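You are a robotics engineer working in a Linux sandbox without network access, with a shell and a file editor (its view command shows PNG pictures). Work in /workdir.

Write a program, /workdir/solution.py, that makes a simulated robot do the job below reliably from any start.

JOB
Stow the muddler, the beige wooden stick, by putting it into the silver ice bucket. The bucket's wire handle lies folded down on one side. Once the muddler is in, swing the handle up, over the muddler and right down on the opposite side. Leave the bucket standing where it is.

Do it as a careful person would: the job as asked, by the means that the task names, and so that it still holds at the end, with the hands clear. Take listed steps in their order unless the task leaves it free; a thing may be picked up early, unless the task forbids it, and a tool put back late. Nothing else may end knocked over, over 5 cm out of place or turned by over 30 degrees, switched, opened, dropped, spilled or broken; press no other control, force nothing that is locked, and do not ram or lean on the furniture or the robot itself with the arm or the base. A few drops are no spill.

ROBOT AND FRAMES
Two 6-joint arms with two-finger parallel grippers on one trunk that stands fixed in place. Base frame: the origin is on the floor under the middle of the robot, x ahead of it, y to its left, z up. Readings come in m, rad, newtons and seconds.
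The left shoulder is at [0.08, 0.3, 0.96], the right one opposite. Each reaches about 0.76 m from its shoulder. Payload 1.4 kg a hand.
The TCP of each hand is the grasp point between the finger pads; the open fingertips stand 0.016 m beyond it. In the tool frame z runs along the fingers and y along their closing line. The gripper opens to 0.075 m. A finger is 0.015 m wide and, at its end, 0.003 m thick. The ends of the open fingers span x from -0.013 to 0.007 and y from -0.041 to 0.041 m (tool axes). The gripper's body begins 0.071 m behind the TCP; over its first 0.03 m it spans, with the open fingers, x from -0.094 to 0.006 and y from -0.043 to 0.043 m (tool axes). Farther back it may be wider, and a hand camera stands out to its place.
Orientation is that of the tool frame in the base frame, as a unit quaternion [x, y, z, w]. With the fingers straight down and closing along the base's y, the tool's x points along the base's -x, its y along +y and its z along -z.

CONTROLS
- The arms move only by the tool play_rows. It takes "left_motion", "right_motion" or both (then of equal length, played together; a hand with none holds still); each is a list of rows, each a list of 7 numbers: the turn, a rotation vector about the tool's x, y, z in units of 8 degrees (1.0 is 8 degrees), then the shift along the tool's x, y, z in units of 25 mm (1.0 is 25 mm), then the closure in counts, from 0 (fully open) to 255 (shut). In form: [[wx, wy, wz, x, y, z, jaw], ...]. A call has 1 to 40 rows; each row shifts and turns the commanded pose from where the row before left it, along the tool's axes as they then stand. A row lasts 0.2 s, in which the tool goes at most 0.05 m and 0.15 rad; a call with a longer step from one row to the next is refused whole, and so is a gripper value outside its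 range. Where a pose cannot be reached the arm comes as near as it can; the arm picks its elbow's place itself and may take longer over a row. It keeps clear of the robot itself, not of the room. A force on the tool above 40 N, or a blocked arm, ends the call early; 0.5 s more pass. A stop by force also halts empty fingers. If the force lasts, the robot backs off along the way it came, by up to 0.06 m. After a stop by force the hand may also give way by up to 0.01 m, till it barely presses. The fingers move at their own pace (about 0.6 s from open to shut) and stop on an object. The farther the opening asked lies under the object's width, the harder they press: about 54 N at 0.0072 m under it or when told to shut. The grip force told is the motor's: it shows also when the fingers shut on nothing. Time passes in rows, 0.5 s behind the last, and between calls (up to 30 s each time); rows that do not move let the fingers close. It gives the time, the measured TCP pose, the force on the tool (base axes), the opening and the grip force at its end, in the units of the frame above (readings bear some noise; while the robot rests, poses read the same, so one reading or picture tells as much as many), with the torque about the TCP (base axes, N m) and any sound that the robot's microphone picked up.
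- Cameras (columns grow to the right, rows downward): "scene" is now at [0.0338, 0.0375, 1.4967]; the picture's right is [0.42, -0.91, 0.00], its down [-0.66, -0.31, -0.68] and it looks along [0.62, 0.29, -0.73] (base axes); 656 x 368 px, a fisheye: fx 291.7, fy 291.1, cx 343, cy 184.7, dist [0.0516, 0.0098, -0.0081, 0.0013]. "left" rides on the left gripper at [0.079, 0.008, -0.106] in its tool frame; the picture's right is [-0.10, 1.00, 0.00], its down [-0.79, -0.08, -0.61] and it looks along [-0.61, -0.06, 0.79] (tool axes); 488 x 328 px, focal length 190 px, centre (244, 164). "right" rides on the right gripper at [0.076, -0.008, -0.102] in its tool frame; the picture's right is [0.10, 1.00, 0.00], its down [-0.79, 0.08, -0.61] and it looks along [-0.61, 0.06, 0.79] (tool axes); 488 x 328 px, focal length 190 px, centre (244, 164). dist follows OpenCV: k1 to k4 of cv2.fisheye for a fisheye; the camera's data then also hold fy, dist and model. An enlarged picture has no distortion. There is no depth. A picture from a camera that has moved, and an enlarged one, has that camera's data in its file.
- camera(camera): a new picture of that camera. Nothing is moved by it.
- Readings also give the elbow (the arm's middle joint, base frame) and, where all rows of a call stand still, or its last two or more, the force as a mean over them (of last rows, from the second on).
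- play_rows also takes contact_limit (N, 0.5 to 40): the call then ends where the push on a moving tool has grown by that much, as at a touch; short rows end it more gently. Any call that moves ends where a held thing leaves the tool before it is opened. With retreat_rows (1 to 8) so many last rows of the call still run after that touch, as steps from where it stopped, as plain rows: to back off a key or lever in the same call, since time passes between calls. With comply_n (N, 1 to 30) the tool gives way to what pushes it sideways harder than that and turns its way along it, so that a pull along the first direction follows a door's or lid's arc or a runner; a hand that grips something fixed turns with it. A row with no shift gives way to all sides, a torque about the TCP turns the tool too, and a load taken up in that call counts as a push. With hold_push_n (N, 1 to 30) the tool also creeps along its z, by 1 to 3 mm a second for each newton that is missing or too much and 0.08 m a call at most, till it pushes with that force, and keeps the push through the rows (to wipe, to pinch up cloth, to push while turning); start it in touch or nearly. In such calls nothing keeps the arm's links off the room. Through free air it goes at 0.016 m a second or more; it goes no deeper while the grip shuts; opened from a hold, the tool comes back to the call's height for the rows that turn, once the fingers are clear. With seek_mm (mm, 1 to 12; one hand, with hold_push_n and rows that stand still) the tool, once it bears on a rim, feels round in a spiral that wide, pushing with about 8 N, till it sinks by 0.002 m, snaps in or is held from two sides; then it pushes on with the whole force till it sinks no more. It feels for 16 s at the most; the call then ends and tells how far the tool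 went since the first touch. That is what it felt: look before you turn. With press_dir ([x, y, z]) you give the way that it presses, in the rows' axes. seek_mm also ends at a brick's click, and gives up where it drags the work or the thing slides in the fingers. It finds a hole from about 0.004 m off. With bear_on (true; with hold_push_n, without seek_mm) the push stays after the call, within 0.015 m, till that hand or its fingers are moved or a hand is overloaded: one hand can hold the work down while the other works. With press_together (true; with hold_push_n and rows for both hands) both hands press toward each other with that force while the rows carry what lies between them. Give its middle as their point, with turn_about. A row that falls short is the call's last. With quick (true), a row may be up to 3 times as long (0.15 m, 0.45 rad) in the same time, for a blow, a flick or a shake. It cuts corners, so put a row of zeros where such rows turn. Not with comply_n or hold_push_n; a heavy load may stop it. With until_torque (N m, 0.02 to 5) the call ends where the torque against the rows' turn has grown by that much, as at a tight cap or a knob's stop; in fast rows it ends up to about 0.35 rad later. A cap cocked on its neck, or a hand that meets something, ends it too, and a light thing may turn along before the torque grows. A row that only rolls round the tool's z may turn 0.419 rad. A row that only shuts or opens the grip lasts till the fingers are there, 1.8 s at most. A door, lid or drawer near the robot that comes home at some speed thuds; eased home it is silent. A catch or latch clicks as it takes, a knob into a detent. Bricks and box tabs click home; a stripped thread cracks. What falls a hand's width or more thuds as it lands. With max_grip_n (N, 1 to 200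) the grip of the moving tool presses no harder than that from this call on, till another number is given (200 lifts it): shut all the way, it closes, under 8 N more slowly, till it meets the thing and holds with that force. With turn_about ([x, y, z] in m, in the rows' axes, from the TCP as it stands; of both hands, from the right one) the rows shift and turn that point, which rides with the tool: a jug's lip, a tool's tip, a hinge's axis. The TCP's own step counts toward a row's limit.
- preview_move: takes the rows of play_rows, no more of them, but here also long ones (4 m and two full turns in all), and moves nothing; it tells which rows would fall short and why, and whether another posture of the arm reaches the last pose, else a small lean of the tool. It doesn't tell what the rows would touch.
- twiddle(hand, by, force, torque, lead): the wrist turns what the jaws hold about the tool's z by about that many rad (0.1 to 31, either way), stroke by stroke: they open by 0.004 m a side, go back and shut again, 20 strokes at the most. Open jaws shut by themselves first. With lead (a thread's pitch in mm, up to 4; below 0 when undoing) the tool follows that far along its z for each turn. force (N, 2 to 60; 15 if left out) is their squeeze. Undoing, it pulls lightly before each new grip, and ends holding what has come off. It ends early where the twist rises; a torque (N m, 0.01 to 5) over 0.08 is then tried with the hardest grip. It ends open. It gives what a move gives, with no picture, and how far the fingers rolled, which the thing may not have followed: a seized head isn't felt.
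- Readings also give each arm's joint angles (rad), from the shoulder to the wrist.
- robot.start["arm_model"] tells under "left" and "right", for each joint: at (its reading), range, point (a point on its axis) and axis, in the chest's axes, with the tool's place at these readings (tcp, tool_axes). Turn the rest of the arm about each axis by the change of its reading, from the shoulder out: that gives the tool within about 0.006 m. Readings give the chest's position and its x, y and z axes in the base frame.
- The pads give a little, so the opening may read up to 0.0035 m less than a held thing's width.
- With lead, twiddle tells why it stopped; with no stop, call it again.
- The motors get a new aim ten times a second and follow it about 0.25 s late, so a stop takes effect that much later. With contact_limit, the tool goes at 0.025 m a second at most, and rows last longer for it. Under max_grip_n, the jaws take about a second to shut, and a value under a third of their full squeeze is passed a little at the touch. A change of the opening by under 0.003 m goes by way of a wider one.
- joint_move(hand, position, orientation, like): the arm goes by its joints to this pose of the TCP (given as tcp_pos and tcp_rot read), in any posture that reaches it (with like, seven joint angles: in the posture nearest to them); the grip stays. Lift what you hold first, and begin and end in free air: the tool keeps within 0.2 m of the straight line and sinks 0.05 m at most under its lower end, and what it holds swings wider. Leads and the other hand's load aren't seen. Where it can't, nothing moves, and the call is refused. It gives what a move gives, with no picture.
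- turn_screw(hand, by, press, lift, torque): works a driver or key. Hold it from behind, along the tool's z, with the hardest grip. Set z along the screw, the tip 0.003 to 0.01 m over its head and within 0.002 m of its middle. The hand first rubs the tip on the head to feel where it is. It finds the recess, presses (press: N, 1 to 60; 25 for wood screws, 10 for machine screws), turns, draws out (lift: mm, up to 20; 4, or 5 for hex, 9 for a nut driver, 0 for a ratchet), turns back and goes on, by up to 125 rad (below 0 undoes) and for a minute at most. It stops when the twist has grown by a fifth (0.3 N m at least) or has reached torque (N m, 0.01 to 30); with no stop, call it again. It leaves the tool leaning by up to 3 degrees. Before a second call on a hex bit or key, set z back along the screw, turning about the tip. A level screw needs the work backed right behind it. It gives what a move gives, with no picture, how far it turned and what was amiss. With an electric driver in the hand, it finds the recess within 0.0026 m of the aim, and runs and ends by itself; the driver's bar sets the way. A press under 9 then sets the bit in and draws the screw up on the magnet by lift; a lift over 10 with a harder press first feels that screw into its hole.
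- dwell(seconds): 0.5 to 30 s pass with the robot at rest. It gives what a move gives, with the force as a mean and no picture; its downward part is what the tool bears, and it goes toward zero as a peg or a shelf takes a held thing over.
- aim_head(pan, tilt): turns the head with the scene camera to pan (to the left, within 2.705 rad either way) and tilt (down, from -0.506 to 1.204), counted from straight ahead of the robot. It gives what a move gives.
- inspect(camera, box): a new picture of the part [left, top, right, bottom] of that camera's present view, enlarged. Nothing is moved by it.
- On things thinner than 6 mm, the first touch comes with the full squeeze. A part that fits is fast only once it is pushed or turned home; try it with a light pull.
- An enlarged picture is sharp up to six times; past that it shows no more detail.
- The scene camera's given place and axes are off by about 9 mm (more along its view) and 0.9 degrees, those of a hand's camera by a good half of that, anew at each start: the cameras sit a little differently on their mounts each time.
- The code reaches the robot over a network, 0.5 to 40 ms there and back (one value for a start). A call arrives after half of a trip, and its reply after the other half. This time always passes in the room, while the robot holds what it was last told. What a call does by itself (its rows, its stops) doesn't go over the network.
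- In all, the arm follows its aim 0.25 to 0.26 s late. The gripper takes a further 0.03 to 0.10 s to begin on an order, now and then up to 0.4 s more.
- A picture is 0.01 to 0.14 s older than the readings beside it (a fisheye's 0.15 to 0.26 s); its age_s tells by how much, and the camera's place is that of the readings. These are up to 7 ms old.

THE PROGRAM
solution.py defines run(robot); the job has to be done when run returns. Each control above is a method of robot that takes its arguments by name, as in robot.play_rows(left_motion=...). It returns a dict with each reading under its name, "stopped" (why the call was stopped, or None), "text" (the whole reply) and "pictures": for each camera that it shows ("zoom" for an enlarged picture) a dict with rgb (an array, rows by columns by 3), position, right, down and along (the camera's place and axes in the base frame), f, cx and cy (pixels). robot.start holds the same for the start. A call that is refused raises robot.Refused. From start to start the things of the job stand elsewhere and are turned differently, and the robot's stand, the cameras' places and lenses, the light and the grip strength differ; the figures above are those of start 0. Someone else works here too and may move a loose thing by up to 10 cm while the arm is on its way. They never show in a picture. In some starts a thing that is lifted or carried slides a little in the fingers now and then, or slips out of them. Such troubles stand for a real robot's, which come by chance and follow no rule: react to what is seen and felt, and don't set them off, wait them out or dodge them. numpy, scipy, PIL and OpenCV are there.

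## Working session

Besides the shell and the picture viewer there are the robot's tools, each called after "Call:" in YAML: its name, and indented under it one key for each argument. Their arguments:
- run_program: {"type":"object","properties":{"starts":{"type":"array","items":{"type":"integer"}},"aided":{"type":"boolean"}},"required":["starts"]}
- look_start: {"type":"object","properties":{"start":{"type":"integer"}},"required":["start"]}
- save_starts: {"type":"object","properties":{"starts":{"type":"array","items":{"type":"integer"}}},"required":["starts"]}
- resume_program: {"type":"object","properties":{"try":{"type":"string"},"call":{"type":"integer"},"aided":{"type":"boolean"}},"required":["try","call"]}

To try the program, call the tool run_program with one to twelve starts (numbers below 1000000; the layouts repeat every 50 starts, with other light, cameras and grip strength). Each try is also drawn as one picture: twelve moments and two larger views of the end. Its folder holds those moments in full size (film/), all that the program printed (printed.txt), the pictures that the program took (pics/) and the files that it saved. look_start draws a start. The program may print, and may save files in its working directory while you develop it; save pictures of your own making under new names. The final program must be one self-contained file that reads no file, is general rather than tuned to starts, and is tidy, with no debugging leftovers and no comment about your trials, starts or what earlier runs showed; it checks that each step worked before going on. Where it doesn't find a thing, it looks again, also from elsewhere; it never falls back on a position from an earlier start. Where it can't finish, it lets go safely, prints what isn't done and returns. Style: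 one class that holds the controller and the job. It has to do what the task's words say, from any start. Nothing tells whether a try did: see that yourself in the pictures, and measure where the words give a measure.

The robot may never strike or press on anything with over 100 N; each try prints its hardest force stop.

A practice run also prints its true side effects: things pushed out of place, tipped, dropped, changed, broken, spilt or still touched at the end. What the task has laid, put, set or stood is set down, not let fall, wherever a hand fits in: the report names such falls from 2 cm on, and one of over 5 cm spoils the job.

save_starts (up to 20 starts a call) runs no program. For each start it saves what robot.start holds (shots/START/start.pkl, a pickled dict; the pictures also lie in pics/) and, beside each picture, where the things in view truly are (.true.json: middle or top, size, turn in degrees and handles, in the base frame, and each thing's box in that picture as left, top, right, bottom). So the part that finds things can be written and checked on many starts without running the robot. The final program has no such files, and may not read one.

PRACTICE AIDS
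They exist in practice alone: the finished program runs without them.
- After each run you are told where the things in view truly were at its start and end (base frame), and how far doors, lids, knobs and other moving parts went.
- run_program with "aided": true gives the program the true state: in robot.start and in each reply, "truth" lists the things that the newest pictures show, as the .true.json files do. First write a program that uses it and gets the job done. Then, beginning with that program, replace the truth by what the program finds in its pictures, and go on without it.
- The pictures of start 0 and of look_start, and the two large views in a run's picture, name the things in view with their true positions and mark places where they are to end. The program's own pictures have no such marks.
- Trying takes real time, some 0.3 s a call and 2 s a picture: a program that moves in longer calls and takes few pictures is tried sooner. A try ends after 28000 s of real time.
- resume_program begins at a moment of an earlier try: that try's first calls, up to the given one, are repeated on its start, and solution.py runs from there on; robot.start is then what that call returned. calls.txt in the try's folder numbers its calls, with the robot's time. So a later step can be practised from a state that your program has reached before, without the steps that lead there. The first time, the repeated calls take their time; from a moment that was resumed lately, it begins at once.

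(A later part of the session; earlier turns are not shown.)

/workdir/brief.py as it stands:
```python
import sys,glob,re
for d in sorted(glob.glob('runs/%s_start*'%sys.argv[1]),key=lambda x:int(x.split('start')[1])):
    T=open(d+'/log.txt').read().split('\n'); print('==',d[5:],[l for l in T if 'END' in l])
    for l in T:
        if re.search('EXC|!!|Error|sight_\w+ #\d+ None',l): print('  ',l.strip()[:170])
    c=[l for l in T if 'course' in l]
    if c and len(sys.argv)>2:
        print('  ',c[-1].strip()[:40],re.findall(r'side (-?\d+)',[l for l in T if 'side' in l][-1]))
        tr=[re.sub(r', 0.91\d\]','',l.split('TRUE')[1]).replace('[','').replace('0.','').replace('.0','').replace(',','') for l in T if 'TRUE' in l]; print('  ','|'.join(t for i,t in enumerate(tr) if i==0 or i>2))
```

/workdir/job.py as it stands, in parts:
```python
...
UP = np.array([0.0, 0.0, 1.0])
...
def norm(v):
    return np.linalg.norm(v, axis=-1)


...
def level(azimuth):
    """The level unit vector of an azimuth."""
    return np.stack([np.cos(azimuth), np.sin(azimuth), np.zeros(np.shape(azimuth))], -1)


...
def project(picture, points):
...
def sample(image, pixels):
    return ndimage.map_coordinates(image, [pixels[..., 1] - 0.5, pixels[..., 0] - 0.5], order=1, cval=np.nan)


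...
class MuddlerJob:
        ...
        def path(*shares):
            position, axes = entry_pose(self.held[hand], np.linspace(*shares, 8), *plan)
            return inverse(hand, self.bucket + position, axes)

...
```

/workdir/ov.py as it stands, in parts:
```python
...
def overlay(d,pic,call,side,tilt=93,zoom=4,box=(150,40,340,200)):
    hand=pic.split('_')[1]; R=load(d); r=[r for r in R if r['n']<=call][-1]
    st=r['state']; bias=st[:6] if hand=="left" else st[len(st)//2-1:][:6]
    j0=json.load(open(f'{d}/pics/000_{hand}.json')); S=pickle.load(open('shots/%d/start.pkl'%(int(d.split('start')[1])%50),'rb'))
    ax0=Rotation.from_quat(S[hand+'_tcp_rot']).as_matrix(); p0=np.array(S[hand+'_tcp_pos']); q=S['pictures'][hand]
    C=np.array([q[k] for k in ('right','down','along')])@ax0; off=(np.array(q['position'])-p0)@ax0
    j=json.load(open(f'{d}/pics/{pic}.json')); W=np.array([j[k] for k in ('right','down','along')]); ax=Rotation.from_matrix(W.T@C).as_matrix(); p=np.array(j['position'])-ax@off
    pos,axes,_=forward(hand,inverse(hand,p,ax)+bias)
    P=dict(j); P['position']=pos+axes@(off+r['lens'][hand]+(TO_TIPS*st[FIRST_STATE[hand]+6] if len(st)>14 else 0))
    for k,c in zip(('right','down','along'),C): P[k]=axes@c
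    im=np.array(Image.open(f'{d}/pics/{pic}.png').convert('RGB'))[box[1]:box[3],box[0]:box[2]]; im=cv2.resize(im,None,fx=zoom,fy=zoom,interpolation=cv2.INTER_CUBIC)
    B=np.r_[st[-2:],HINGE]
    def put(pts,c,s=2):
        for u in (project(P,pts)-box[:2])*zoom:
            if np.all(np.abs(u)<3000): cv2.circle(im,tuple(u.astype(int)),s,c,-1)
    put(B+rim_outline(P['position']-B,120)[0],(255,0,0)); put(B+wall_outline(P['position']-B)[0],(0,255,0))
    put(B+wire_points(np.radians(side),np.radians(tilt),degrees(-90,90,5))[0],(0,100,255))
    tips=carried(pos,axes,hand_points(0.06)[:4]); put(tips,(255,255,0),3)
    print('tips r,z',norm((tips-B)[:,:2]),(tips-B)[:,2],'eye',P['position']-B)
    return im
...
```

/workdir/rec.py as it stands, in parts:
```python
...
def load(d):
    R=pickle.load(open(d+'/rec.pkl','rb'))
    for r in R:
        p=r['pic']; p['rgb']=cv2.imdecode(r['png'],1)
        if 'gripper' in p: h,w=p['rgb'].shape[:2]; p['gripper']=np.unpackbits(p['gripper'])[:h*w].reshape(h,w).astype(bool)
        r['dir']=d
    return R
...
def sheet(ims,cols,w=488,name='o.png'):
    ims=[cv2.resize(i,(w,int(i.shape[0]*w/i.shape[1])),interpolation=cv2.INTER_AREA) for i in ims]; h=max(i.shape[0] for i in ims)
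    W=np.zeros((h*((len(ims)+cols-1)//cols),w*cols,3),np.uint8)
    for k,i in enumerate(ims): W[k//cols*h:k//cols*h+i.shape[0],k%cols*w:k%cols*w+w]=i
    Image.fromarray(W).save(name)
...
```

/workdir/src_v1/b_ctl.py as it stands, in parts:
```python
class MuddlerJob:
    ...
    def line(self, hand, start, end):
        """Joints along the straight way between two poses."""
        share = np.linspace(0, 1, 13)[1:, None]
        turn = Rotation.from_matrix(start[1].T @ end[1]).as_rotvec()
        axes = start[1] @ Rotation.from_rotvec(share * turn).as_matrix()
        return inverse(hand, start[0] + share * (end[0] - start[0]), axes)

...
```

Call:
run_program:
  starts: [29,15,31,13,16,17,18,19]
  aided: true

```text
start 29: the program ran to its end; ended at 268 s after 107 calls; force stops 0; side effects: none; picture: runs/031_start29/film.png
truly, at the start (base frame, m): muddler middle [0.663, -0.137, 0.834], turned 83.0 degrees; ice bucket middle [0.593, 0.101, 0.915], turned 11.0 degrees; ice bucket handle middle [0.604, 0.038, 0.987], turned to 93.0 degrees (shut 93.0, open -93.0); jigger middle [0.78, -0.285, 0.864], turned -90.0 degrees; garnish dish middle [0.795, 0.28, 0.835], turned -88.0 degrees; top tool unit drawer middle [0.73, -0.172, 0.692], slid to 0.0 (shut 0.0, open 0.475); tumbler middle [0.795, -0.4, 0.866], turned -90.0 degrees
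truly, at the end (base frame, m): muddler middle [0.591, 0.114, 0.902], turned 158.0 degrees; ice bucket middle [0.594, 0.115, 0.915], turned 11.0 degrees; ice bucket handle middle [0.581, 0.177, 0.987], turned to -93.0 degrees (shut 93.0, open -93.0); tumbler middle [0.795, -0.4, 0.866], turned -90.0 degrees; shot glass middle [0.785, 0.48, 0.85], turned -90.0 degrees; jigger middle [0.78, -0.285, 0.864], turned -90.0 degrees; cocktail cherry middle [0.779, 0.316, 0.833], turned -40.0 degrees; shot glass middle [0.785, 0.56, 0.85], turned -90.0 degrees; tumbler middle [0.807, -0.52, 0.866], turned -90.0 degrees; cocktail cherry middle [0.811, 0.35, 0.833], turned -90.0 degrees; garnish dish middle [0.795, 0.28, 0.835], turned -88.0 degrees; cocktail cherry middle [0.811, 0.282, 0.833], turned 10.0 degrees; tumbler middle [0.795, -0.64, 0.866], turned -90.0 degrees
truly, parts that move: ice bucket handle turns from 93 (shut) to -93 (open) degrees: 93 at the start, -93 to 93 on the way, -93 at the end; top tool unit drawer slides from 0 (shut) to 475 (open) mm: 0 at the start, 0 to 0 on the way, 0 at the end; second tool unit drawer slides from 0 (shut) to 475 (open) mm: 0 at the start, 0 to 0 on the way, 0 at the end
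Done: the muddler is in the bucket and the handle lies on the other side.

start 15: the program ran to its end; ended at 271 s after 110 calls; force stops 0; side effects: none; picture: runs/031_start15/film.png
truly, at the start (base frame, m): muddler middle [0.668, -0.171, 0.834], turned -125.0 degrees; ice bucket middle [0.607, 0.146, 0.915], turned 175.0 degrees; ice bucket handle middle [0.614, 0.209, 0.987], turned to 93.0 degrees (shut 93.0, open -93.0); jigger middle [0.83, -0.235, 0.864], turned -90.0 degrees
truly, at the end (base frame, m): muddler middle [0.592, 0.136, 0.904], turned -39.0 degrees; ice bucket middle [0.603, 0.141, 0.915], turned 170.0 degrees; ice bucket handle middle [0.592, 0.078, 0.987], turned to -93.0 degrees (shut 93.0, open -93.0); cocktail cherry middle [0.829, 0.366, 0.833], turned -40.0 degrees; shot glass middle [0.835, 0.53, 0.85], turned -90.0 degrees; tumbler middle [0.845, -0.35, 0.866], turned -90.0 degrees; tumbler middle [0.857, -0.47, 0.866], turned -90.0 degrees; garnish dish middle [0.845, 0.33, 0.835], turned -88.0 degrees
truly, parts that move: ice bucket handle turns from 93 (shut) to -93 (open) degrees: 93 at the start, -93 to 93 on the way, -93 at the end; top tool unit drawer slides from 0 (shut) to 475 (open) mm: 0 at the start, 0 to 0 on the way, 0 at the end; second tool unit drawer slides from 0 (shut) to 475 (open) mm: 0 at the start, 0 to 0 on the way, 0 at the end; third tool unit drawer slides from 0 (shut) to 475 (open) mm: 0 at the start, 0 to 0 on the way, 0 at the end
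Done: the muddler is in the bucket and the handle lies on the other side.

start 31: the program ran to its end; ended at 293 s after 111 calls; force stops 0; side effects: none; picture: runs/031_start31/film.png
truly, at the start (base frame, m): muddler middle [0.732, -0.173, 0.834], turned -108.0 degrees; ice bucket middle [0.652, 0.087, 0.915], turned 62.0 degrees; top tool unit drawer middle [0.78, -0.222, 0.692], slid to 0.0 (shut 0.0, open 0.475); jigger middle [0.83, -0.335, 0.864], turned -90.0 degrees
truly, at the end (base frame, m): ice bucket middle [0.649, 0.093, 0.915], turned 66.0 degrees; ice bucket handle middle [0.59, 0.117, 0.987], turned to -93.0 degrees (shut 93.0, open -93.0); shot glass middle [0.835, 0.43, 0.85], turned -90.0 degrees; shot glass middle [0.835, 0.51, 0.85], turned -90.0 degrees; jigger middle [0.83, -0.335, 0.864], turned -90.0 degrees; tumbler middle [0.845, -0.45, 0.866], turned -90.0 degrees; cocktail cherry middle [0.829, 0.266, 0.833], turned -40.0 degrees
truly, parts that move: top tool unit drawer slides from 0 (shut) to 475 (open) mm: 0 at the start, 0 to 0 on the way, 0 at the end; ice bucket handle turns from 93 (shut) to -93 (open) degrees: 93 at the start, -93 to 93 on the way, -93 at the end; second tool unit drawer slides from 0 (shut) to 475 (open) mm: 0 at the start, 0 to 0 on the way, 0 at the end; third tool unit drawer slides from 0 (shut) to 475 (open) mm: 0 at the start, 0 to 0 on the way, 0 at the end
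Done: the muddler is in the bucket and the handle lies on the other side.

start 13: the program ran to its end; ended at 434 s after 159 calls; force stops 0; side effects: none; picture: runs/031_start13/film.png
truly, at the start (base frame, m): muddler middle [0.693, -0.204, 0.834], turned 116.0 degrees; ice bucket middle [0.615, 0.057, 0.915], turned -110.0 degrees; ice bucket handle middle [0.555, 0.079, 0.987], turned to 93.0 degrees (shut 93.0, open -93.0); jigger middle [0.83, -0.285, 0.864], turned -90.0 degrees; top tool unit drawer middle [0.78, -0.172, 0.692], slid to 0.0 (shut 0.0, open 0.475)
truly, at the end (base frame, m): muddler middle [0.617, 0.061, 0.903], turned 154.0 degrees; ice bucket middle [0.617, 0.057, 0.915], turned -110.0 degrees; ice bucket handle middle [0.677, 0.036, 0.987], turned to -93.0 degrees (shut 93.0, open -93.0); shot glass middle [0.835, 0.48, 0.85], turned -90.0 degrees; ice cube middle [0.575, 0.049, 0.836], turned -163.0 degrees; shot glass middle [0.835, 0.56, 0.85], turned -90.0 degrees; ice cube middle [0.617, 0.056, 0.836], turned -103.0 degrees; ice cube middle [0.657, 0.07, 0.836], turned 15.0 degrees; tumbler middle [0.845, -0.4, 0.866], turned -90.0 degrees; cocktail cherry middle [0.829, 0.248, 0.833], turned 60.0 degrees; garnish dish middle [0.845, 0.28, 0.835], turned -88.0 degrees; jigger middle [0.83, -0.285, 0.864], turned -90.0 degrees; tumbler middle [0.857, -0.52, 0.866], turned -90.0 degrees
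truly, parts that move: ice bucket handle turns from 93 (shut) to -93 (open) degrees: 93 at the start, -93 to 93 on the way, -93 at the end; top tool unit drawer slides from 0 (shut) to 475 (open) mm: 0 at the start, 0 to 0 on the way, 0 at the end; second tool unit drawer slides from 0 (shut) to 475 (open) mm: 0 at the start, 0 to 0 on the way, 0 at the end; third tool unit drawer slides from 0 (shut) to 475 (open) mm: 0 at the start, 0 to 0 on the way, 0 at the end
Done: the muddler is in the bucket and the handle lies on the other side.

start 16: the program ran to its end; ended at 343 s after 141 calls; force stops 0; side effects: none; picture: runs/031_start16/film.png
truly, at the start (base frame, m): muddler middle [0.565, -0.074, 0.834], turned -157.0 degrees; ice bucket middle [0.591, 0.211, 0.915], turned -72.0 degrees; ice bucket handle middle [0.53, 0.192, 0.987], turned to 93.0 degrees (shut 93.0, open -93.0); jigger middle [0.78, -0.235, 0.864], turned -90.0 degrees; garnish dish middle [0.795, 0.33, 0.835], turned -88.0 degrees; tumbler middle [0.795, -0.35, 0.866], turned -90.0 degrees; cocktail cherry middle [0.811, 0.332, 0.833], turned 10.0 degrees; top tool unit drawer middle [0.73, -0.122, 0.692], slid to 0.0 (shut 0.0, open 0.475); tumbler middle [0.807, -0.47, 0.866], turned -90.0 degrees
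truly, at the end (base frame, m): muddler middle [0.588, 0.213, 0.904], turned 14.0 degrees; ice bucket middle [0.594, 0.213, 0.915], turned -72.0 degrees; ice bucket handle middle [0.654, 0.233, 0.987], turned to -93.0 degrees (shut 93.0, open -93.0); ice cube middle [0.619, 0.247, 0.836], turned 53.0 degrees; ice cube middle [0.594, 0.213, 0.836], turned -65.0 degrees; ice cube middle [0.565, 0.181, 0.836], turned -125.0 degrees; ice cube middle [0.636, 0.198, 0.836], turned -6.0 degrees; ice cube middle [0.607, 0.172, 0.836], turned -65.0 degrees; shot glass middle [0.785, 0.53, 0.85], turned -90.0 degrees; cocktail cherry middle [0.779, 0.298, 0.833], turned 60.0 degrees; tumbler middle [0.795, -0.35, 0.866], turned -90.0 degrees; tumbler middle [0.807, -0.47, 0.866], turned -90.0 degrees; garnish dish middle [0.795, 0.33, 0.835], turned -88.0 degrees; cocktail cherry middle [0.811, 0.4, 0.833], turned -90.0 degrees; cocktail cherry middle [0.811, 0.332, 0.833], turned 10.0 degrees; tumbler middle [0.795, -0.59, 0.866], turned -90.0 degrees
truly, parts that move: ice bucket handle turns from 93 (shut) to -93 (open) degrees: 93 at the start, -93 to 93 on the way, -93 at the end; top tool unit drawer slides from 0 (shut) to 475 (open) mm: 0 at the start, 0 to 0 on the way, 0 at the end; second tool unit drawer slides from 0 (shut) to 475 (open) mm: 0 at the start, 0 to 0 on the way, 0 at the end
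Done: the muddler is in the bucket and the handle lies on the other side.

start 17: the program ran to its end; ended at 340 s after 133 calls; force stops 0; side effects: none; picture: runs/031_start17/film.png
truly, at the start (base frame, m): muddler middle [0.625, -0.199, 0.834], turned 128.0 degrees; ice bucket middle [0.617, 0.126, 0.915], turned -79.0 degrees; ice bucket handle middle [0.554, 0.115, 0.987], turned to 93.0 degrees (shut 93.0, open -93.0); top tool unit drawer middle [0.78, -0.222, 0.692], slid to 0.0 (shut 0.0, open 0.475); jigger middle [0.83, -0.335, 0.864], turned -90.0 degrees
truly, at the end (base frame, m): muddler middle [0.616, 0.124, 0.904], turned 10.0 degrees; ice bucket middle [0.621, 0.127, 0.915], turned -80.0 degrees; ice bucket handle middle [0.684, 0.139, 0.987], turned to -93.0 degrees (shut 93.0, open -93.0); ice cube middle [0.664, 0.166, 0.836], turned 61.0 degrees; ice cube middle [0.62, 0.127, 0.836], turned -73.0 degrees; ice cube middle [0.588, 0.099, 0.836], turned -133.0 degrees; ice cube middle [0.628, 0.084, 0.836], turned -73.0 degrees; ice cube middle [0.662, 0.104, 0.836], turned -11.0 degrees; shot glass middle [0.835, 0.43, 0.85], turned -90.0 degrees; jigger middle [0.83, -0.335, 0.864], turned -90.0 degrees; tumbler middle [0.845, -0.45, 0.866], turned -90.0 degrees; shot glass middle [0.835, 0.51, 0.85], turned -90.0 degrees
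truly, parts that move: ice bucket handle turns from 93 (shut) to -93 (open) degrees: 93 at the start, -93 to 93 on the way, -93 at the end; top tool unit drawer slides from 0 (shut) to 475 (open) mm: 0 at the start, 0 to 0 on the way, 0 at the end; second tool unit drawer slides from 0 (shut) to 475 (open) mm: 0 at the start, 0 to 0 on the way, 0 at the end
Done: the muddler is in the bucket and the handle lies on the other side.

start 18: the program ran to its end; ended at 273 s after 105 calls; force stops 0; side effects: none; picture: runs/031_start18/film.png
truly, at the start (base frame, m): muddler middle [0.623, -0.181, 0.834], turned 137.0 degrees; ice bucket middle [0.606, 0.082, 0.915], turned -94.0 degrees; ice bucket handle middle [0.542, 0.087, 0.987], turned to 93.0 degrees (shut 93.0, open -93.0); jigger middle [0.78, -0.285, 0.864], turned -90.0 degrees; garnish dish middle [0.795, 0.28, 0.835], turned -88.0 degrees; bar spoon middle [0.755, -0.096, 0.824], turned -88.0 degrees; top tool unit drawer middle [0.73, -0.172, 0.692], slid to 0.0 (shut 0.0, open 0.475); tumbler middle [0.795, -0.4, 0.866], turned -90.0 degrees; shot glass middle [0.785, 0.48, 0.85], turned -90.0 degrees
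truly, at the end (base frame, m): muddler middle [0.605, 0.08, 0.904], turned 0.0 degrees; ice bucket middle [0.611, 0.082, 0.915], turned -94.0 degrees; ice bucket handle middle [0.674, 0.079, 0.987], turned to -93.0 degrees (shut 93.0, open -93.0); shot glass middle [0.785, 0.48, 0.85], turned -90.0 degrees; cocktail cherry middle [0.779, 0.316, 0.833], turned -40.0 degrees; tumbler middle [0.795, -0.4, 0.866], turned -90.0 degrees; shot glass middle [0.785, 0.56, 0.85], turned -90.0 degrees; jigger middle [0.78, -0.285, 0.864], turned -90.0 degrees; ice cube middle [0.643, 0.111, 0.836], turned 28.0 degrees; tumbler middle [0.807, -0.52, 0.866], turned -90.0 degrees; cocktail cherry middle [0.779, 0.248, 0.833], turned 60.0 degrees; ice cube middle [0.609, 0.082, 0.836], turned -87.0 degrees; garnish dish middle [0.795, 0.28, 0.835], turned -88.0 degrees; cocktail cherry middle [0.811, 0.282, 0.833], turned 10.0 degrees; tumbler middle [0.795, -0.64, 0.866], turned -90.0 degrees
truly, parts that move: ice bucket handle turns from 93 (shut) to -93 (open) degrees: 93 at the start, -93 to 93 on the way, -93 at the end; top tool unit drawer slides from 0 (shut) to 475 (open) mm: 0 at the start, 0 to 0 on the way, 0 at the end; second tool unit drawer slides from 0 (shut) to 475 (open) mm: 0 at the start, 0 to 0 on the way, 0 at the end; third tool unit drawer slides from 0 (shut) to 475 (open) mm: 0 at the start, 0 to 0 on the way, 0 at the end
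Done: the muddler is in the bucket and the handle lies on the other side.

start 19: the program ran to its end; ended at 304 s after 116 calls; force stops 0; side effects: none; picture: runs/031_start19/film.png
truly, at the start (base frame, m): muddler middle [0.551, -0.026, 0.834], turned 124.0 degrees; ice bucket middle [0.579, 0.211, 0.915], turned -118.0 degrees; ice bucket handle middle [0.523, 0.242, 0.987], turned to 93.0 degrees (shut 93.0, open -93.0); jigger middle [0.78, -0.235, 0.864], turned -90.0 degrees; tumbler middle [0.795, -0.35, 0.866], turned -90.0 degrees; garnish dish middle [0.795, 0.33, 0.835], turned -88.0 degrees; top tool unit drawer middle [0.73, -0.122, 0.692], slid to 0.0 (shut 0.0, open 0.475); bar spoon middle [0.755, -0.019, 0.824], turned -88.0 degrees; tumbler middle [0.807, -0.47, 0.866], turned -90.0 degrees
truly, at the end (base frame, m): muddler middle [0.573, 0.209, 0.904], turned -24.0 degrees; ice bucket middle [0.58, 0.21, 0.915], turned -118.0 degrees; ice bucket handle middle [0.637, 0.181, 0.987], turned to -93.0 degrees (shut 93.0, open -93.0); ice cube middle [0.6, 0.25, 0.836], turned 70.0 degrees; ice cube middle [0.621, 0.221, 0.836], turned 6.0 degrees; tumbler middle [0.795, -0.35, 0.866], turned -90.0 degrees; shot glass middle [0.785, 0.53, 0.85], turned -90.0 degrees; tumbler middle [0.807, -0.47, 0.866], turned -90.0 degrees; garnish dish middle [0.795, 0.33, 0.835], turned -88.0 degrees; cocktail cherry middle [0.811, 0.4, 0.833], turned -90.0 degrees; jigger middle [0.78, -0.235, 0.864], turned -90.0 degrees; tumbler middle [0.795, -0.59, 0.866], turned -90.0 degrees; cocktail cherry middle [0.811, 0.332, 0.833], turned 10.0 degrees; shot glass middle [0.785, 0.61, 0.85], turned -90.0 degrees
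truly, parts that move: ice bucket handle turns from 93 (shut) to -93 (open) degrees: 93 at the start, -93 to 93 on the way, -93 at the end; top tool unit drawer slides from 0 (shut) to 475 (open) mm: 0 at the start, 0 to 0 on the way, 0 at the end; second tool unit drawer slides from 0 (shut) to 475 (open) mm: 0 at the start, 0 to 0 on the way, 0 at the end
Done: the muddler is in the bucket and the handle lies on the other side.
```

```bash
cd /workdir; python3 -W ignore brief.py 031 1 | cut -c1-200
```

```text
== 031_start13 [' END t 433.8 calls 159']
   EXC fold_over RuntimeError('the handle is not between the fingers') 1166
   course 2.1 left 0.0 1 -68.0 [  40   40   ['161']
    615 057 -109 0 93| 615 057 -109 0 93| 615 057 -109 0 93| 615 057 -109 0 93| 615 057 -109 0 93| 615 057 -109 0 93| 615 057 -109 0 93| 615 057 -109 0 93| 615 057 -109 0 93| 616 057 -110 0 53.8| 616 
== 031_start15 [' END t 270.6 calls 110']
   - sight_bucket #91 None ('B [0.6115 0.1455] true ([0.607, 0.146, 0.915], 85.0, 0, 93.0) side 83 bias (array([ 0.6, -0.2, -0.3,  0.4, -0.9,  1.9]), np.float64(3.2))', []) 
   course 3.8 left 15.0 -1 -68.0 [  30   30 ['83']
    607 146 175 0 93| 607 146 175 0 93| 607 146 175 0 93| 606 149 175 0 53.1| 603 142 170 0 -66.6| 603 141 170 0 -93
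== 031_start16 [' END t 343.1 calls 141']
   EXC stow RuntimeError('the muddler could not be picked up') 944
   course 1.8 left 0.0 1 -68.0 [  40   40   ['-162']
    591 211 -72 0 93| 591 211 -72 0 93| 591 211 -72 0 93| 593 212 -72 0 53.5| 593 212 -72 0 -72.6| 594 213 -72 0 -93
== 031_start17 [' END t 339.3 calls 133']
   - sight_lying #32 None ('true', ([0.613, -0.262, 0.833], 127.0, 54), [0.0, 0.0]) 0.1s
   EXC stow RuntimeError('the muddler could not be picked up') 944
   !! 50 play_rows stopped in row 25 (right hand): the held thing left the tool; the commanded pose is now the measured one []
   EXC stow RuntimeError('a move of the right arm failed: the muddler slipped out of the fingers') 617
   course 1.9 left 0.0 1 -68.0 [  40   40   ['-169']
    617 126 -79 0 93| 617 126 -79 0 93| 617 126 -79 0 93| 619 126 -79 0 51.8| 62 126 -79 0 -72.9| 621 127 -80 0 -93
== 031_start18 [' END t 273.2 calls 105']
   course 1.9 left 0.0 1 -68.0 [  40   40   ['178']
    606 082 -94 0 93| 606 082 -94 0 93| 606 082 -94 0 93| 608 082 -94 0 54.1| 609 082 -94 0 -72.5| 611 082 -94 0 -93
== 031_start19 [' END t 303.7 calls 116']
   course 1.9 left 0.0 -1 -68.0 [  40   40  ['151']
    579 211 -118 0 93| 579 211 -118 0 93| 579 211 -118 0 93| 579 211 -118 0 50| 579 211 -118 0 -71.9| 58 21 -118 0 -93
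== 031_start29 [' END t 267.1 calls 107']
   - sight_bucket #87 None ('B [0.5929 0.0944] true ([0.593, 0.101, 0.915], -79.0, 0, 93.0) side -82 bias (array([-1.3,  0.3,  0.3,  1.6,  0.7,  0.1]), np.float64(1.5))', []
   course 3.6 right -15.0 1 -68.0 [  20   2 ['-82']
    593 101 11 0 93| 593 101 11 0 93| 593 101 11 0 93| 594 114 10 0 58.6| 594 114 11 0 -65.3| 594 115 11 0 -93
== 031_start31 [' END t 293.0 calls 111']
   - sight_bucket #88 None ('B [0.6525 0.0963] true ([0.652, 0.087, 0.915], -28.0, 0, 93.0) side -25 bias (array([ 0.9, -0.9,  0.6, -1.9,  1.4, -1.3]), np.float64(-1.9))', [
   course 14.8 right -45.0 1 -68.0 [-10 -10 ['-25']
    652 087 62 0 93| 652 087 62 0 93| 652 087 62 0 93| 644 093 58 0 69| 648 093 66 0 -69.6| 649 093 66 0 -93
```

```bash
cd /workdir && grep -h "sight_bucket\|calibrate_lens\|follow left #\(9\|10\|13\|14\|15\)\|TRUE\|> swing" runs/031_start13/log.txt | sed 's/arr(180,) //; s/true (.*) side/side/; s/array//; s/np.float64//' | cut -c1-170 | tr -s ' ' | head -80; ls runs/031_start13/pics | tr '\n' ' ' | cut -c1-1500 | sed 's/[0-9]*_[a-z]*.json //g'
```

```text
 - calibrate_lens #3 None [0.004 0.0014 0.0014] 0.1s
 - calibrate_lens #6 None [-0.0036 0.0003 0.0123] 0.1s
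 . follow left #10 [0.522 0.154 1.11 ] err [ 3.7 -1.2 1.1] F [-0.1, 0.9, -0.5] gap 0.0753
 - sight_bucket #11 ('B [0.6078 0.0538] side 162 bias (([-0.2, 0.8, 0.7, 2.4, 0.5, -1.1]), (0.6))', [0.55, 0.92]) 0.3s
 . follow left #13 [ 0.457 -0.033 1.052] err [-0.6 1.2 0.9] F [-1.6, 6.2, -0.1] gap 0.0753
 - sight_bucket #14 ('B [0.5931 0.0545] side 162 bias (([-0. , 0.3, 0.6, 4.6, -0.5, 1.6]), (-0.7))', [0.93]) 0.1s
 - sight_bucket #18 ('B [0.5928 0.0556] side 162 bias (([-0.1, 0. , 0.7, 4.6, -0.8, 1.5]), (-0.6))', [0.92]) 0.2s
 - sight_bucket #21 ('B [0.6036 0.065 ] side 162 bias (([0. , 0.1, 0.4, 1.6, 0.8, 0.9]), (-1.1))', [0.66, 0.94]) 0.3s
 - sight_bucket #24 ('B [0.6073 0.0629] side 162 bias (([ 0.4, 0.4, 0.3, 1. , -0.3, 1.6]), (-2.5))', [0.97]) 0.2s
 - sight_bucket #27 ('B [0.6066 0.0626] side 162 bias (([ 0.5, 0.3, 0.2, 1.1, -0.2, 2. ]), (-2.4))', [0.91]) 0.1s
 - sight_bucket #68 ('B [0.6042 0.0645] side 160 bias (([ 1.3, 0.1, 0.8, 4.5, -0.7, 1.4]), (-0.5))', [0.88]) 0.2s
 - sight_bucket #71 ('B [0.6022 0.0673] side 160 bias (([ 1.3, 0.1, 0.6, 4.6, -0.7, 1.5]), (-0.3))', [0.88]) 0.1s
 - sight_bucket #73 ('B [0.6007 0.0687] side 160 bias (([ 1.4, 0.2, 0.5, 4.8, -0.7, 1.5]), (-0.1))', [0.92]) 0.2s
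 - sight_bucket #80 ('B [0.6011 0.0681] side 160 bias (([ 1.4, 0.2, 0.5, 4.8, -0.7, 1.4]), (0.1))', [0.98]) 0.1s
 > swing () call 87 t 253.3
 TRUE [0.615, 0.057, 0.915] -109.0 0 93.0
 TRUE [0.615, 0.057, 0.915] -109.0 0 93.0
 . follow left #92 [0.477 0.113 1.046] err [2. 0.7 3.2] F [3.9, -0.9, 0.2] gap 0.0595
 - sight_bucket #93 ('B [0.6002 0.0685] side 160 bias (([ 1.4, 0.2, 0.4, 4.9, -0.7, 1.3]), (0.2))', [0.95]) 0.2s
 TRUE [0.615, 0.057, 0.915] -109.0 0 93.0
 . follow left #95 [0.487 0.109 0.996] err [0.1 0.6 0.8] F [0.6, -0.7, 2.3] gap 0.0595
 - sight_bucket #96 ('B [0.6 0.0692] side 160 bias (([ 1.4, 0.3, 0.3, 5. , -0.7, 1.4]), (0.4))', [0.76, 0.8]) 0.2s
 TRUE [0.615, 0.057, 0.915] -109.0 0 93.0
 . follow left #98 [0.5 0.105 0.996] err [-0.2 0.4 -1. ] F [-3.9, 2.0, -1.0] gap 0.0595
 - sight_bucket #99 ('B [0.5999 0.0696] side 160 bias (([ 1.4, 0.3, 0.2, 5.1, -0.7, 1.5]), (0.5))', [0.75, 0.76]) 0.4s
 TRUE [0.615, 0.057, 0.915] -109.0 0 93.0
 . follow left #101 [0.513 0.101 0.996] err [-0.1 0.2 -1.6] F [-3.7, 1.6, -2.1] gap 0.0595
 TRUE [0.615, 0.057, 0.915] -109.0 0 93.0
 . follow left #103 [0.529 0.1 1.06 ] err [1.2 2.4 2.5] F [4.5, -2.3, 1.4] gap 0.0133
 . follow left #106 [0.44 0.43 1. ] err [0.9 0. 0.1] F [-4.1, -2.4, -0.6] gap 0.0117
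 . follow left #108 [0.44 0.43 1. ] err [0.9 0.1 0. ] F [-3.0, -2.5, -2.0] gap 0.0117
 - sight_bucket #117 ('B [0.6 0.0658] side 162 bias (([ 1.4, 0.3, 0.2, 5. , -0.8, 1.5]), (0.5))', [0.94]) 0.1s
 - sight_bucket #120 ('B [0.5987 0.0672] side 162 bias (([ 1.3, 0.4, 0.1, 5.1, -0.6, 1.6]), (0.0))', [0.96]) 0.1s
 - sight_bucket #123 ('B [0.5996 0.0674] side 162 bias (([ 1.2, 0.4, 0.2, 5.1, -0.7, 1.6]), (-0.1))', [0.93]) 0.1s
 - sight_bucket #126 ('B [0.6008 0.0694] side 162 bias (([ 1.2, 0.2, 0.3, 1.2, -0.1, 1.9]), (-2.8))', [0.92]) 0.1s
 - sight_bucket #129 ('B [0.6008 0.0692] side 162 bias (([ 1.2, 0.2, 0.4, 1.2, -0.1, 2.1]), (-2.8))', [0.9]) 0.1s
 - sight_bucket #131 ('B [0.6014 0.07 ] side 162 bias (([ 1.2, 0.1, 0.3, 1.5, -0.3, 2. ]), (-2.1))', [0.96]) 0.1s
 > swing () call 132 t 378.2
 TRUE [0.615, 0.057, 0.915] -109.0 0 93.0
 TRUE [0.615, 0.057, 0.915] -109.0 0 93.0
 . follow left #137 [0.479 0.111 1.046] err [-0.5 0.4 3.6] F [3.3, -0.9, -0.7] gap 0.0597
 - sight_bucket #138 ('B [0.6008 0.0701] side 161 bias (([ 1.5, 0.5, 0.1, 5. , -0.6, 1.5]), (-0.2))', [0.92]) 0.1s
 TRUE [0.615, 0.057, 0.915] -109.0 0 93.0
 . follow left #140 [0.49 0.108 0.996] err [-0.5 -0.2 -0.1] F [-1.0, 0.1, 1.7] gap 0.0597
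 - sight_bucket #141 ('B [0.6007 0.0706] side 161 bias (([ 1.5, 0.5, 0.1, 5. , -0.6, 1.5]), (0.0))', [0.74, 0.8]) 0.2s
 TRUE [0.615, 0.057, 0.915] -109.0 0 93.0
 . follow left #143 [0.503 0.104 0.996] err [-0.8 -0.8 -0.9] F [-3.7, 1.6, -0.7] gap 0.0597
 - sight_bucket #144 ('B [0.6007 0.071 ] side 161 bias (([ 1.4, 0.5, 0.1, 5. , -0.6, 1.5]), (0.1))', [0.76, 0.79]) 0.2s
 TRUE [0.615, 0.057, 0.915] -109.0 0 93.0
 . follow left #146 [0.517 0.099 0.996] err [ 0.2 0.2 -0.1] F [-3.8, 2.6, -1.6] gap 0.0597
 TRUE [0.616, 0.057, 0.915] -110.0 0 53.8
 . follow left #148 [0.53 0.1 1.06] err [-0.5 0.4 -3.1] F [3.2, -2.4, 1.2] gap 0.0149
 TRUE [0.616, 0.057, 0.915] -110.0 0 -66.9
 . follow left #151 [0.69 0.045 1.028] err [-0.5 0.6 2.4] F [-3.1, 1.8, 0.4] gap 0.0053
 TRUE [0.617, 0.057, 0.915] -110.0 0 -93.0
 . follow left #154 [0.665 0.06 1.04 ] err [ 0.1 -1.3 -1.6] F [6.1, -2.9, 0.4] gap 0.0124
 . follow left #155 [0.44 0.43 1. ] err [ 0.8 -0. 0.5] F [3.7, 1.1, 2.2] gap 0.0124
000_left.png 000_right.png 000_scene.png 002_left.png 003_zoom.png 006_right.png 007_zoom.png 009_scene.png 010_zoom.png 013_left.png 017_left.png 023_left.png 028_right.png 032_right.png 037_right.png 041_scene.png 042_zoom.png 046_right.png 051_right.png 055_right.png 057_right.png 059_right.png 066_right.png 069_right.png 074_left.png 076_left.png 078_left.png 085_left.png 087_left.png 088_left.png 091_left.png 092_left.png 094_left.png 103_left.png 104_left.png 109_scene.png 110_zoom.png 112_right.png 116_left.png 117_left.png 119_left.png 120_left.png 122_left.png 123_left.png 125_left.png 128_left.png 137_scene.png 138_zoom.png 140_scene.png 141_zoom.png 143_left.png 147_left.png 151_left.png 154_right.png 15
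```

```bash
cd /workdir && ls runs/031_start13/pics/*.png | xargs -n1 basename | tail -22 | tr '\n' ' '; sed -i 's/bias=st\[:6\] if hand=="left" else st\[len(st)\/\/2-1:\]\[:6\]/bias=st[FIRST_STATE[hand]:][:6]/' ov.py
```

```text
138_zoom.png 140_scene.png 141_zoom.png 143_left.png 147_left.png 151_left.png 154_right.png 158_right.png 160_right.png 163_right.png 167_left.png 168_left.png 170_left.png 171_left.png 173_left.png 174_left.png 176_left.png 179_left.png 182_left.png 185_left.png 190_scene.png 191_zoom.png 
```

```bash
cd /workdir && python3 -W ignore ov.py 031_start13 161 125_left:99 128_left:99 176_left:144 179_left:144
```

```text
tips r,z [0.1007 0.0623 0.1008 0.0625] [-0.0318  0.0194 -0.0318  0.0194] eye [-0.1316  0.1382  0.0745]
tips r,z [0.0813 0.0484 0.0825 0.0504] [0.0356 0.0905 0.0357 0.0905] eye [-0.122   0.1413  0.1346]
tips r,z [0.097  0.0587 0.0971 0.0589] [-0.0308  0.0205 -0.0309  0.0204] eye [-0.1306  0.1354  0.0752]
tips r,z [0.0819 0.0483 0.0827 0.0498] [0.0297 0.0842 0.0297 0.0842] eye [-0.1246  0.1375  0.1293]
```

View /workdir/o.png

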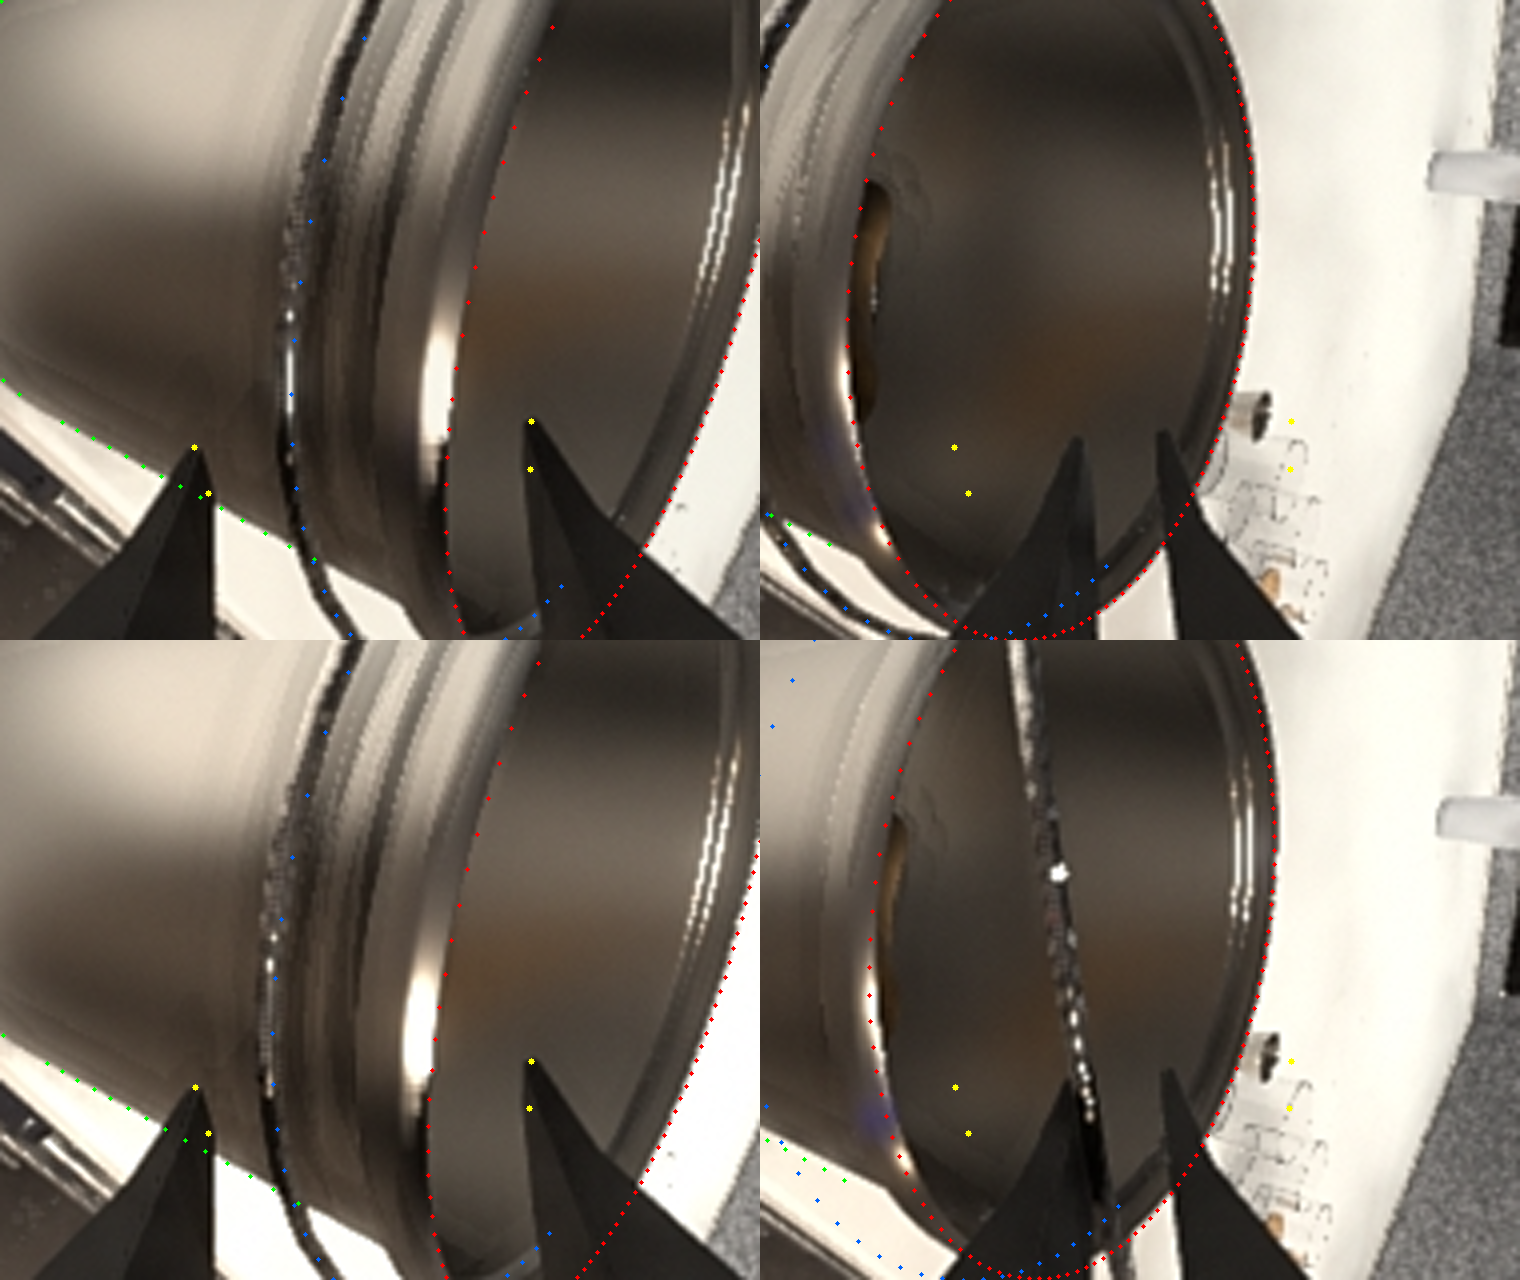

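```bash
cd /workdir && python3 - <<'EOF'
import json,glob
f=sorted(glob.glob('shots/13/pics/*scene*.true.json'))[0]
T=json.load(open(f)); T=T if isinstance(T,list) else T.get('things',T)
for t in T:
    if 'bucket' in t['name']: print(t)
EOF
python3 -W ignore - <<'EOF'
import sys; sys.path.insert(0,'/workdir')
import os; os.chdir('/workdir')
from rec import *
R=load('runs/031_start29')
r=[r for r in R if r['kind']=='bucket' and 'gripper' not in r['pic']][-2]
p=r['pic']; print(p['f'],p['rgb'].shape,r['n'])
ims=[]
for d,n in (('031_start29',85),('031_start31',84),('031_start15',89)):
    R=load('runs/'+d); c=[r for r in R if r['kind']=='bucket' and 'gripper' in r['pic']]
    r=c[-1]; p=r['pic']; print(r['n'],p['position']-r['args'][0])
    c0=r['args'][0]+r['out'][0][:3]; T=Rotation.from_rotvec(r['out'][0][3:]).as_matrix(); eye=(p['position']-c0)@T
    facing=np.arctan2(eye[1],eye[0])
    for s in (-1,1):
        az=facing+s*np.arccos(0.094/norm(eye[:2])); out=level(np.array(az))
        rr,hh=np.meshgrid(np.arange(0.075,0.11,0.0001),np.arange(0.03,-0.02,-0.0001))
        P=c0+(rr[...,None]*out+hh[...,None]*UP)@T.T
        u=project(p,P); im=np.stack([np.nan_to_num(sample(p['rgb'][...,k].astype(float),u)) for k in range(3)],-1).astype(np.uint8).copy()
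        for x in (0.085,0.09,0.095,0.1): cv2.line(im,(int((x-0.075)*1e4),0),(int((x-0.075)*1e4),499),(255,0,0),1)
        for h in (0,0.01,0.02): cv2.line(im,(0,int((0.03-h)*1e4)),(349,int((0.03-h)*1e4)),(0,0,255),1)
        ims.append(im)
sheet(ims,6,250)
EOF
```

```text
{'name': 'ice bucket', 'centre': [0.615, 0.057, 0.915], 'size': [0.19, 0.187, 0.19], 'yaw': -110.0, 'tilt': 0, 'foot_top_z': [0.82, 1.01], 'box': [381, 66, 461, 160]}
{'name': 'ice bucket handle', 'centre': [0.555, 0.079, 0.987], 'handles': [[0.52, 0.091, 0.985]], 'moves': 'turns', 'axis': [-0.33, -0.94, 0.0], 'pivot': [0.615, 0.057, 0.99], 'now': 93.0, 'shut_open': [93.0, -93.0], 'box': [380, 78, 456, 127]}
1489.2 (656, 656, 3) 90
85 [-0.1367 -0.2061  0.0463]
86 [-0.0996 -0.1904  0.0461]
89 [-0.1562  0.1678  0.0449]
```

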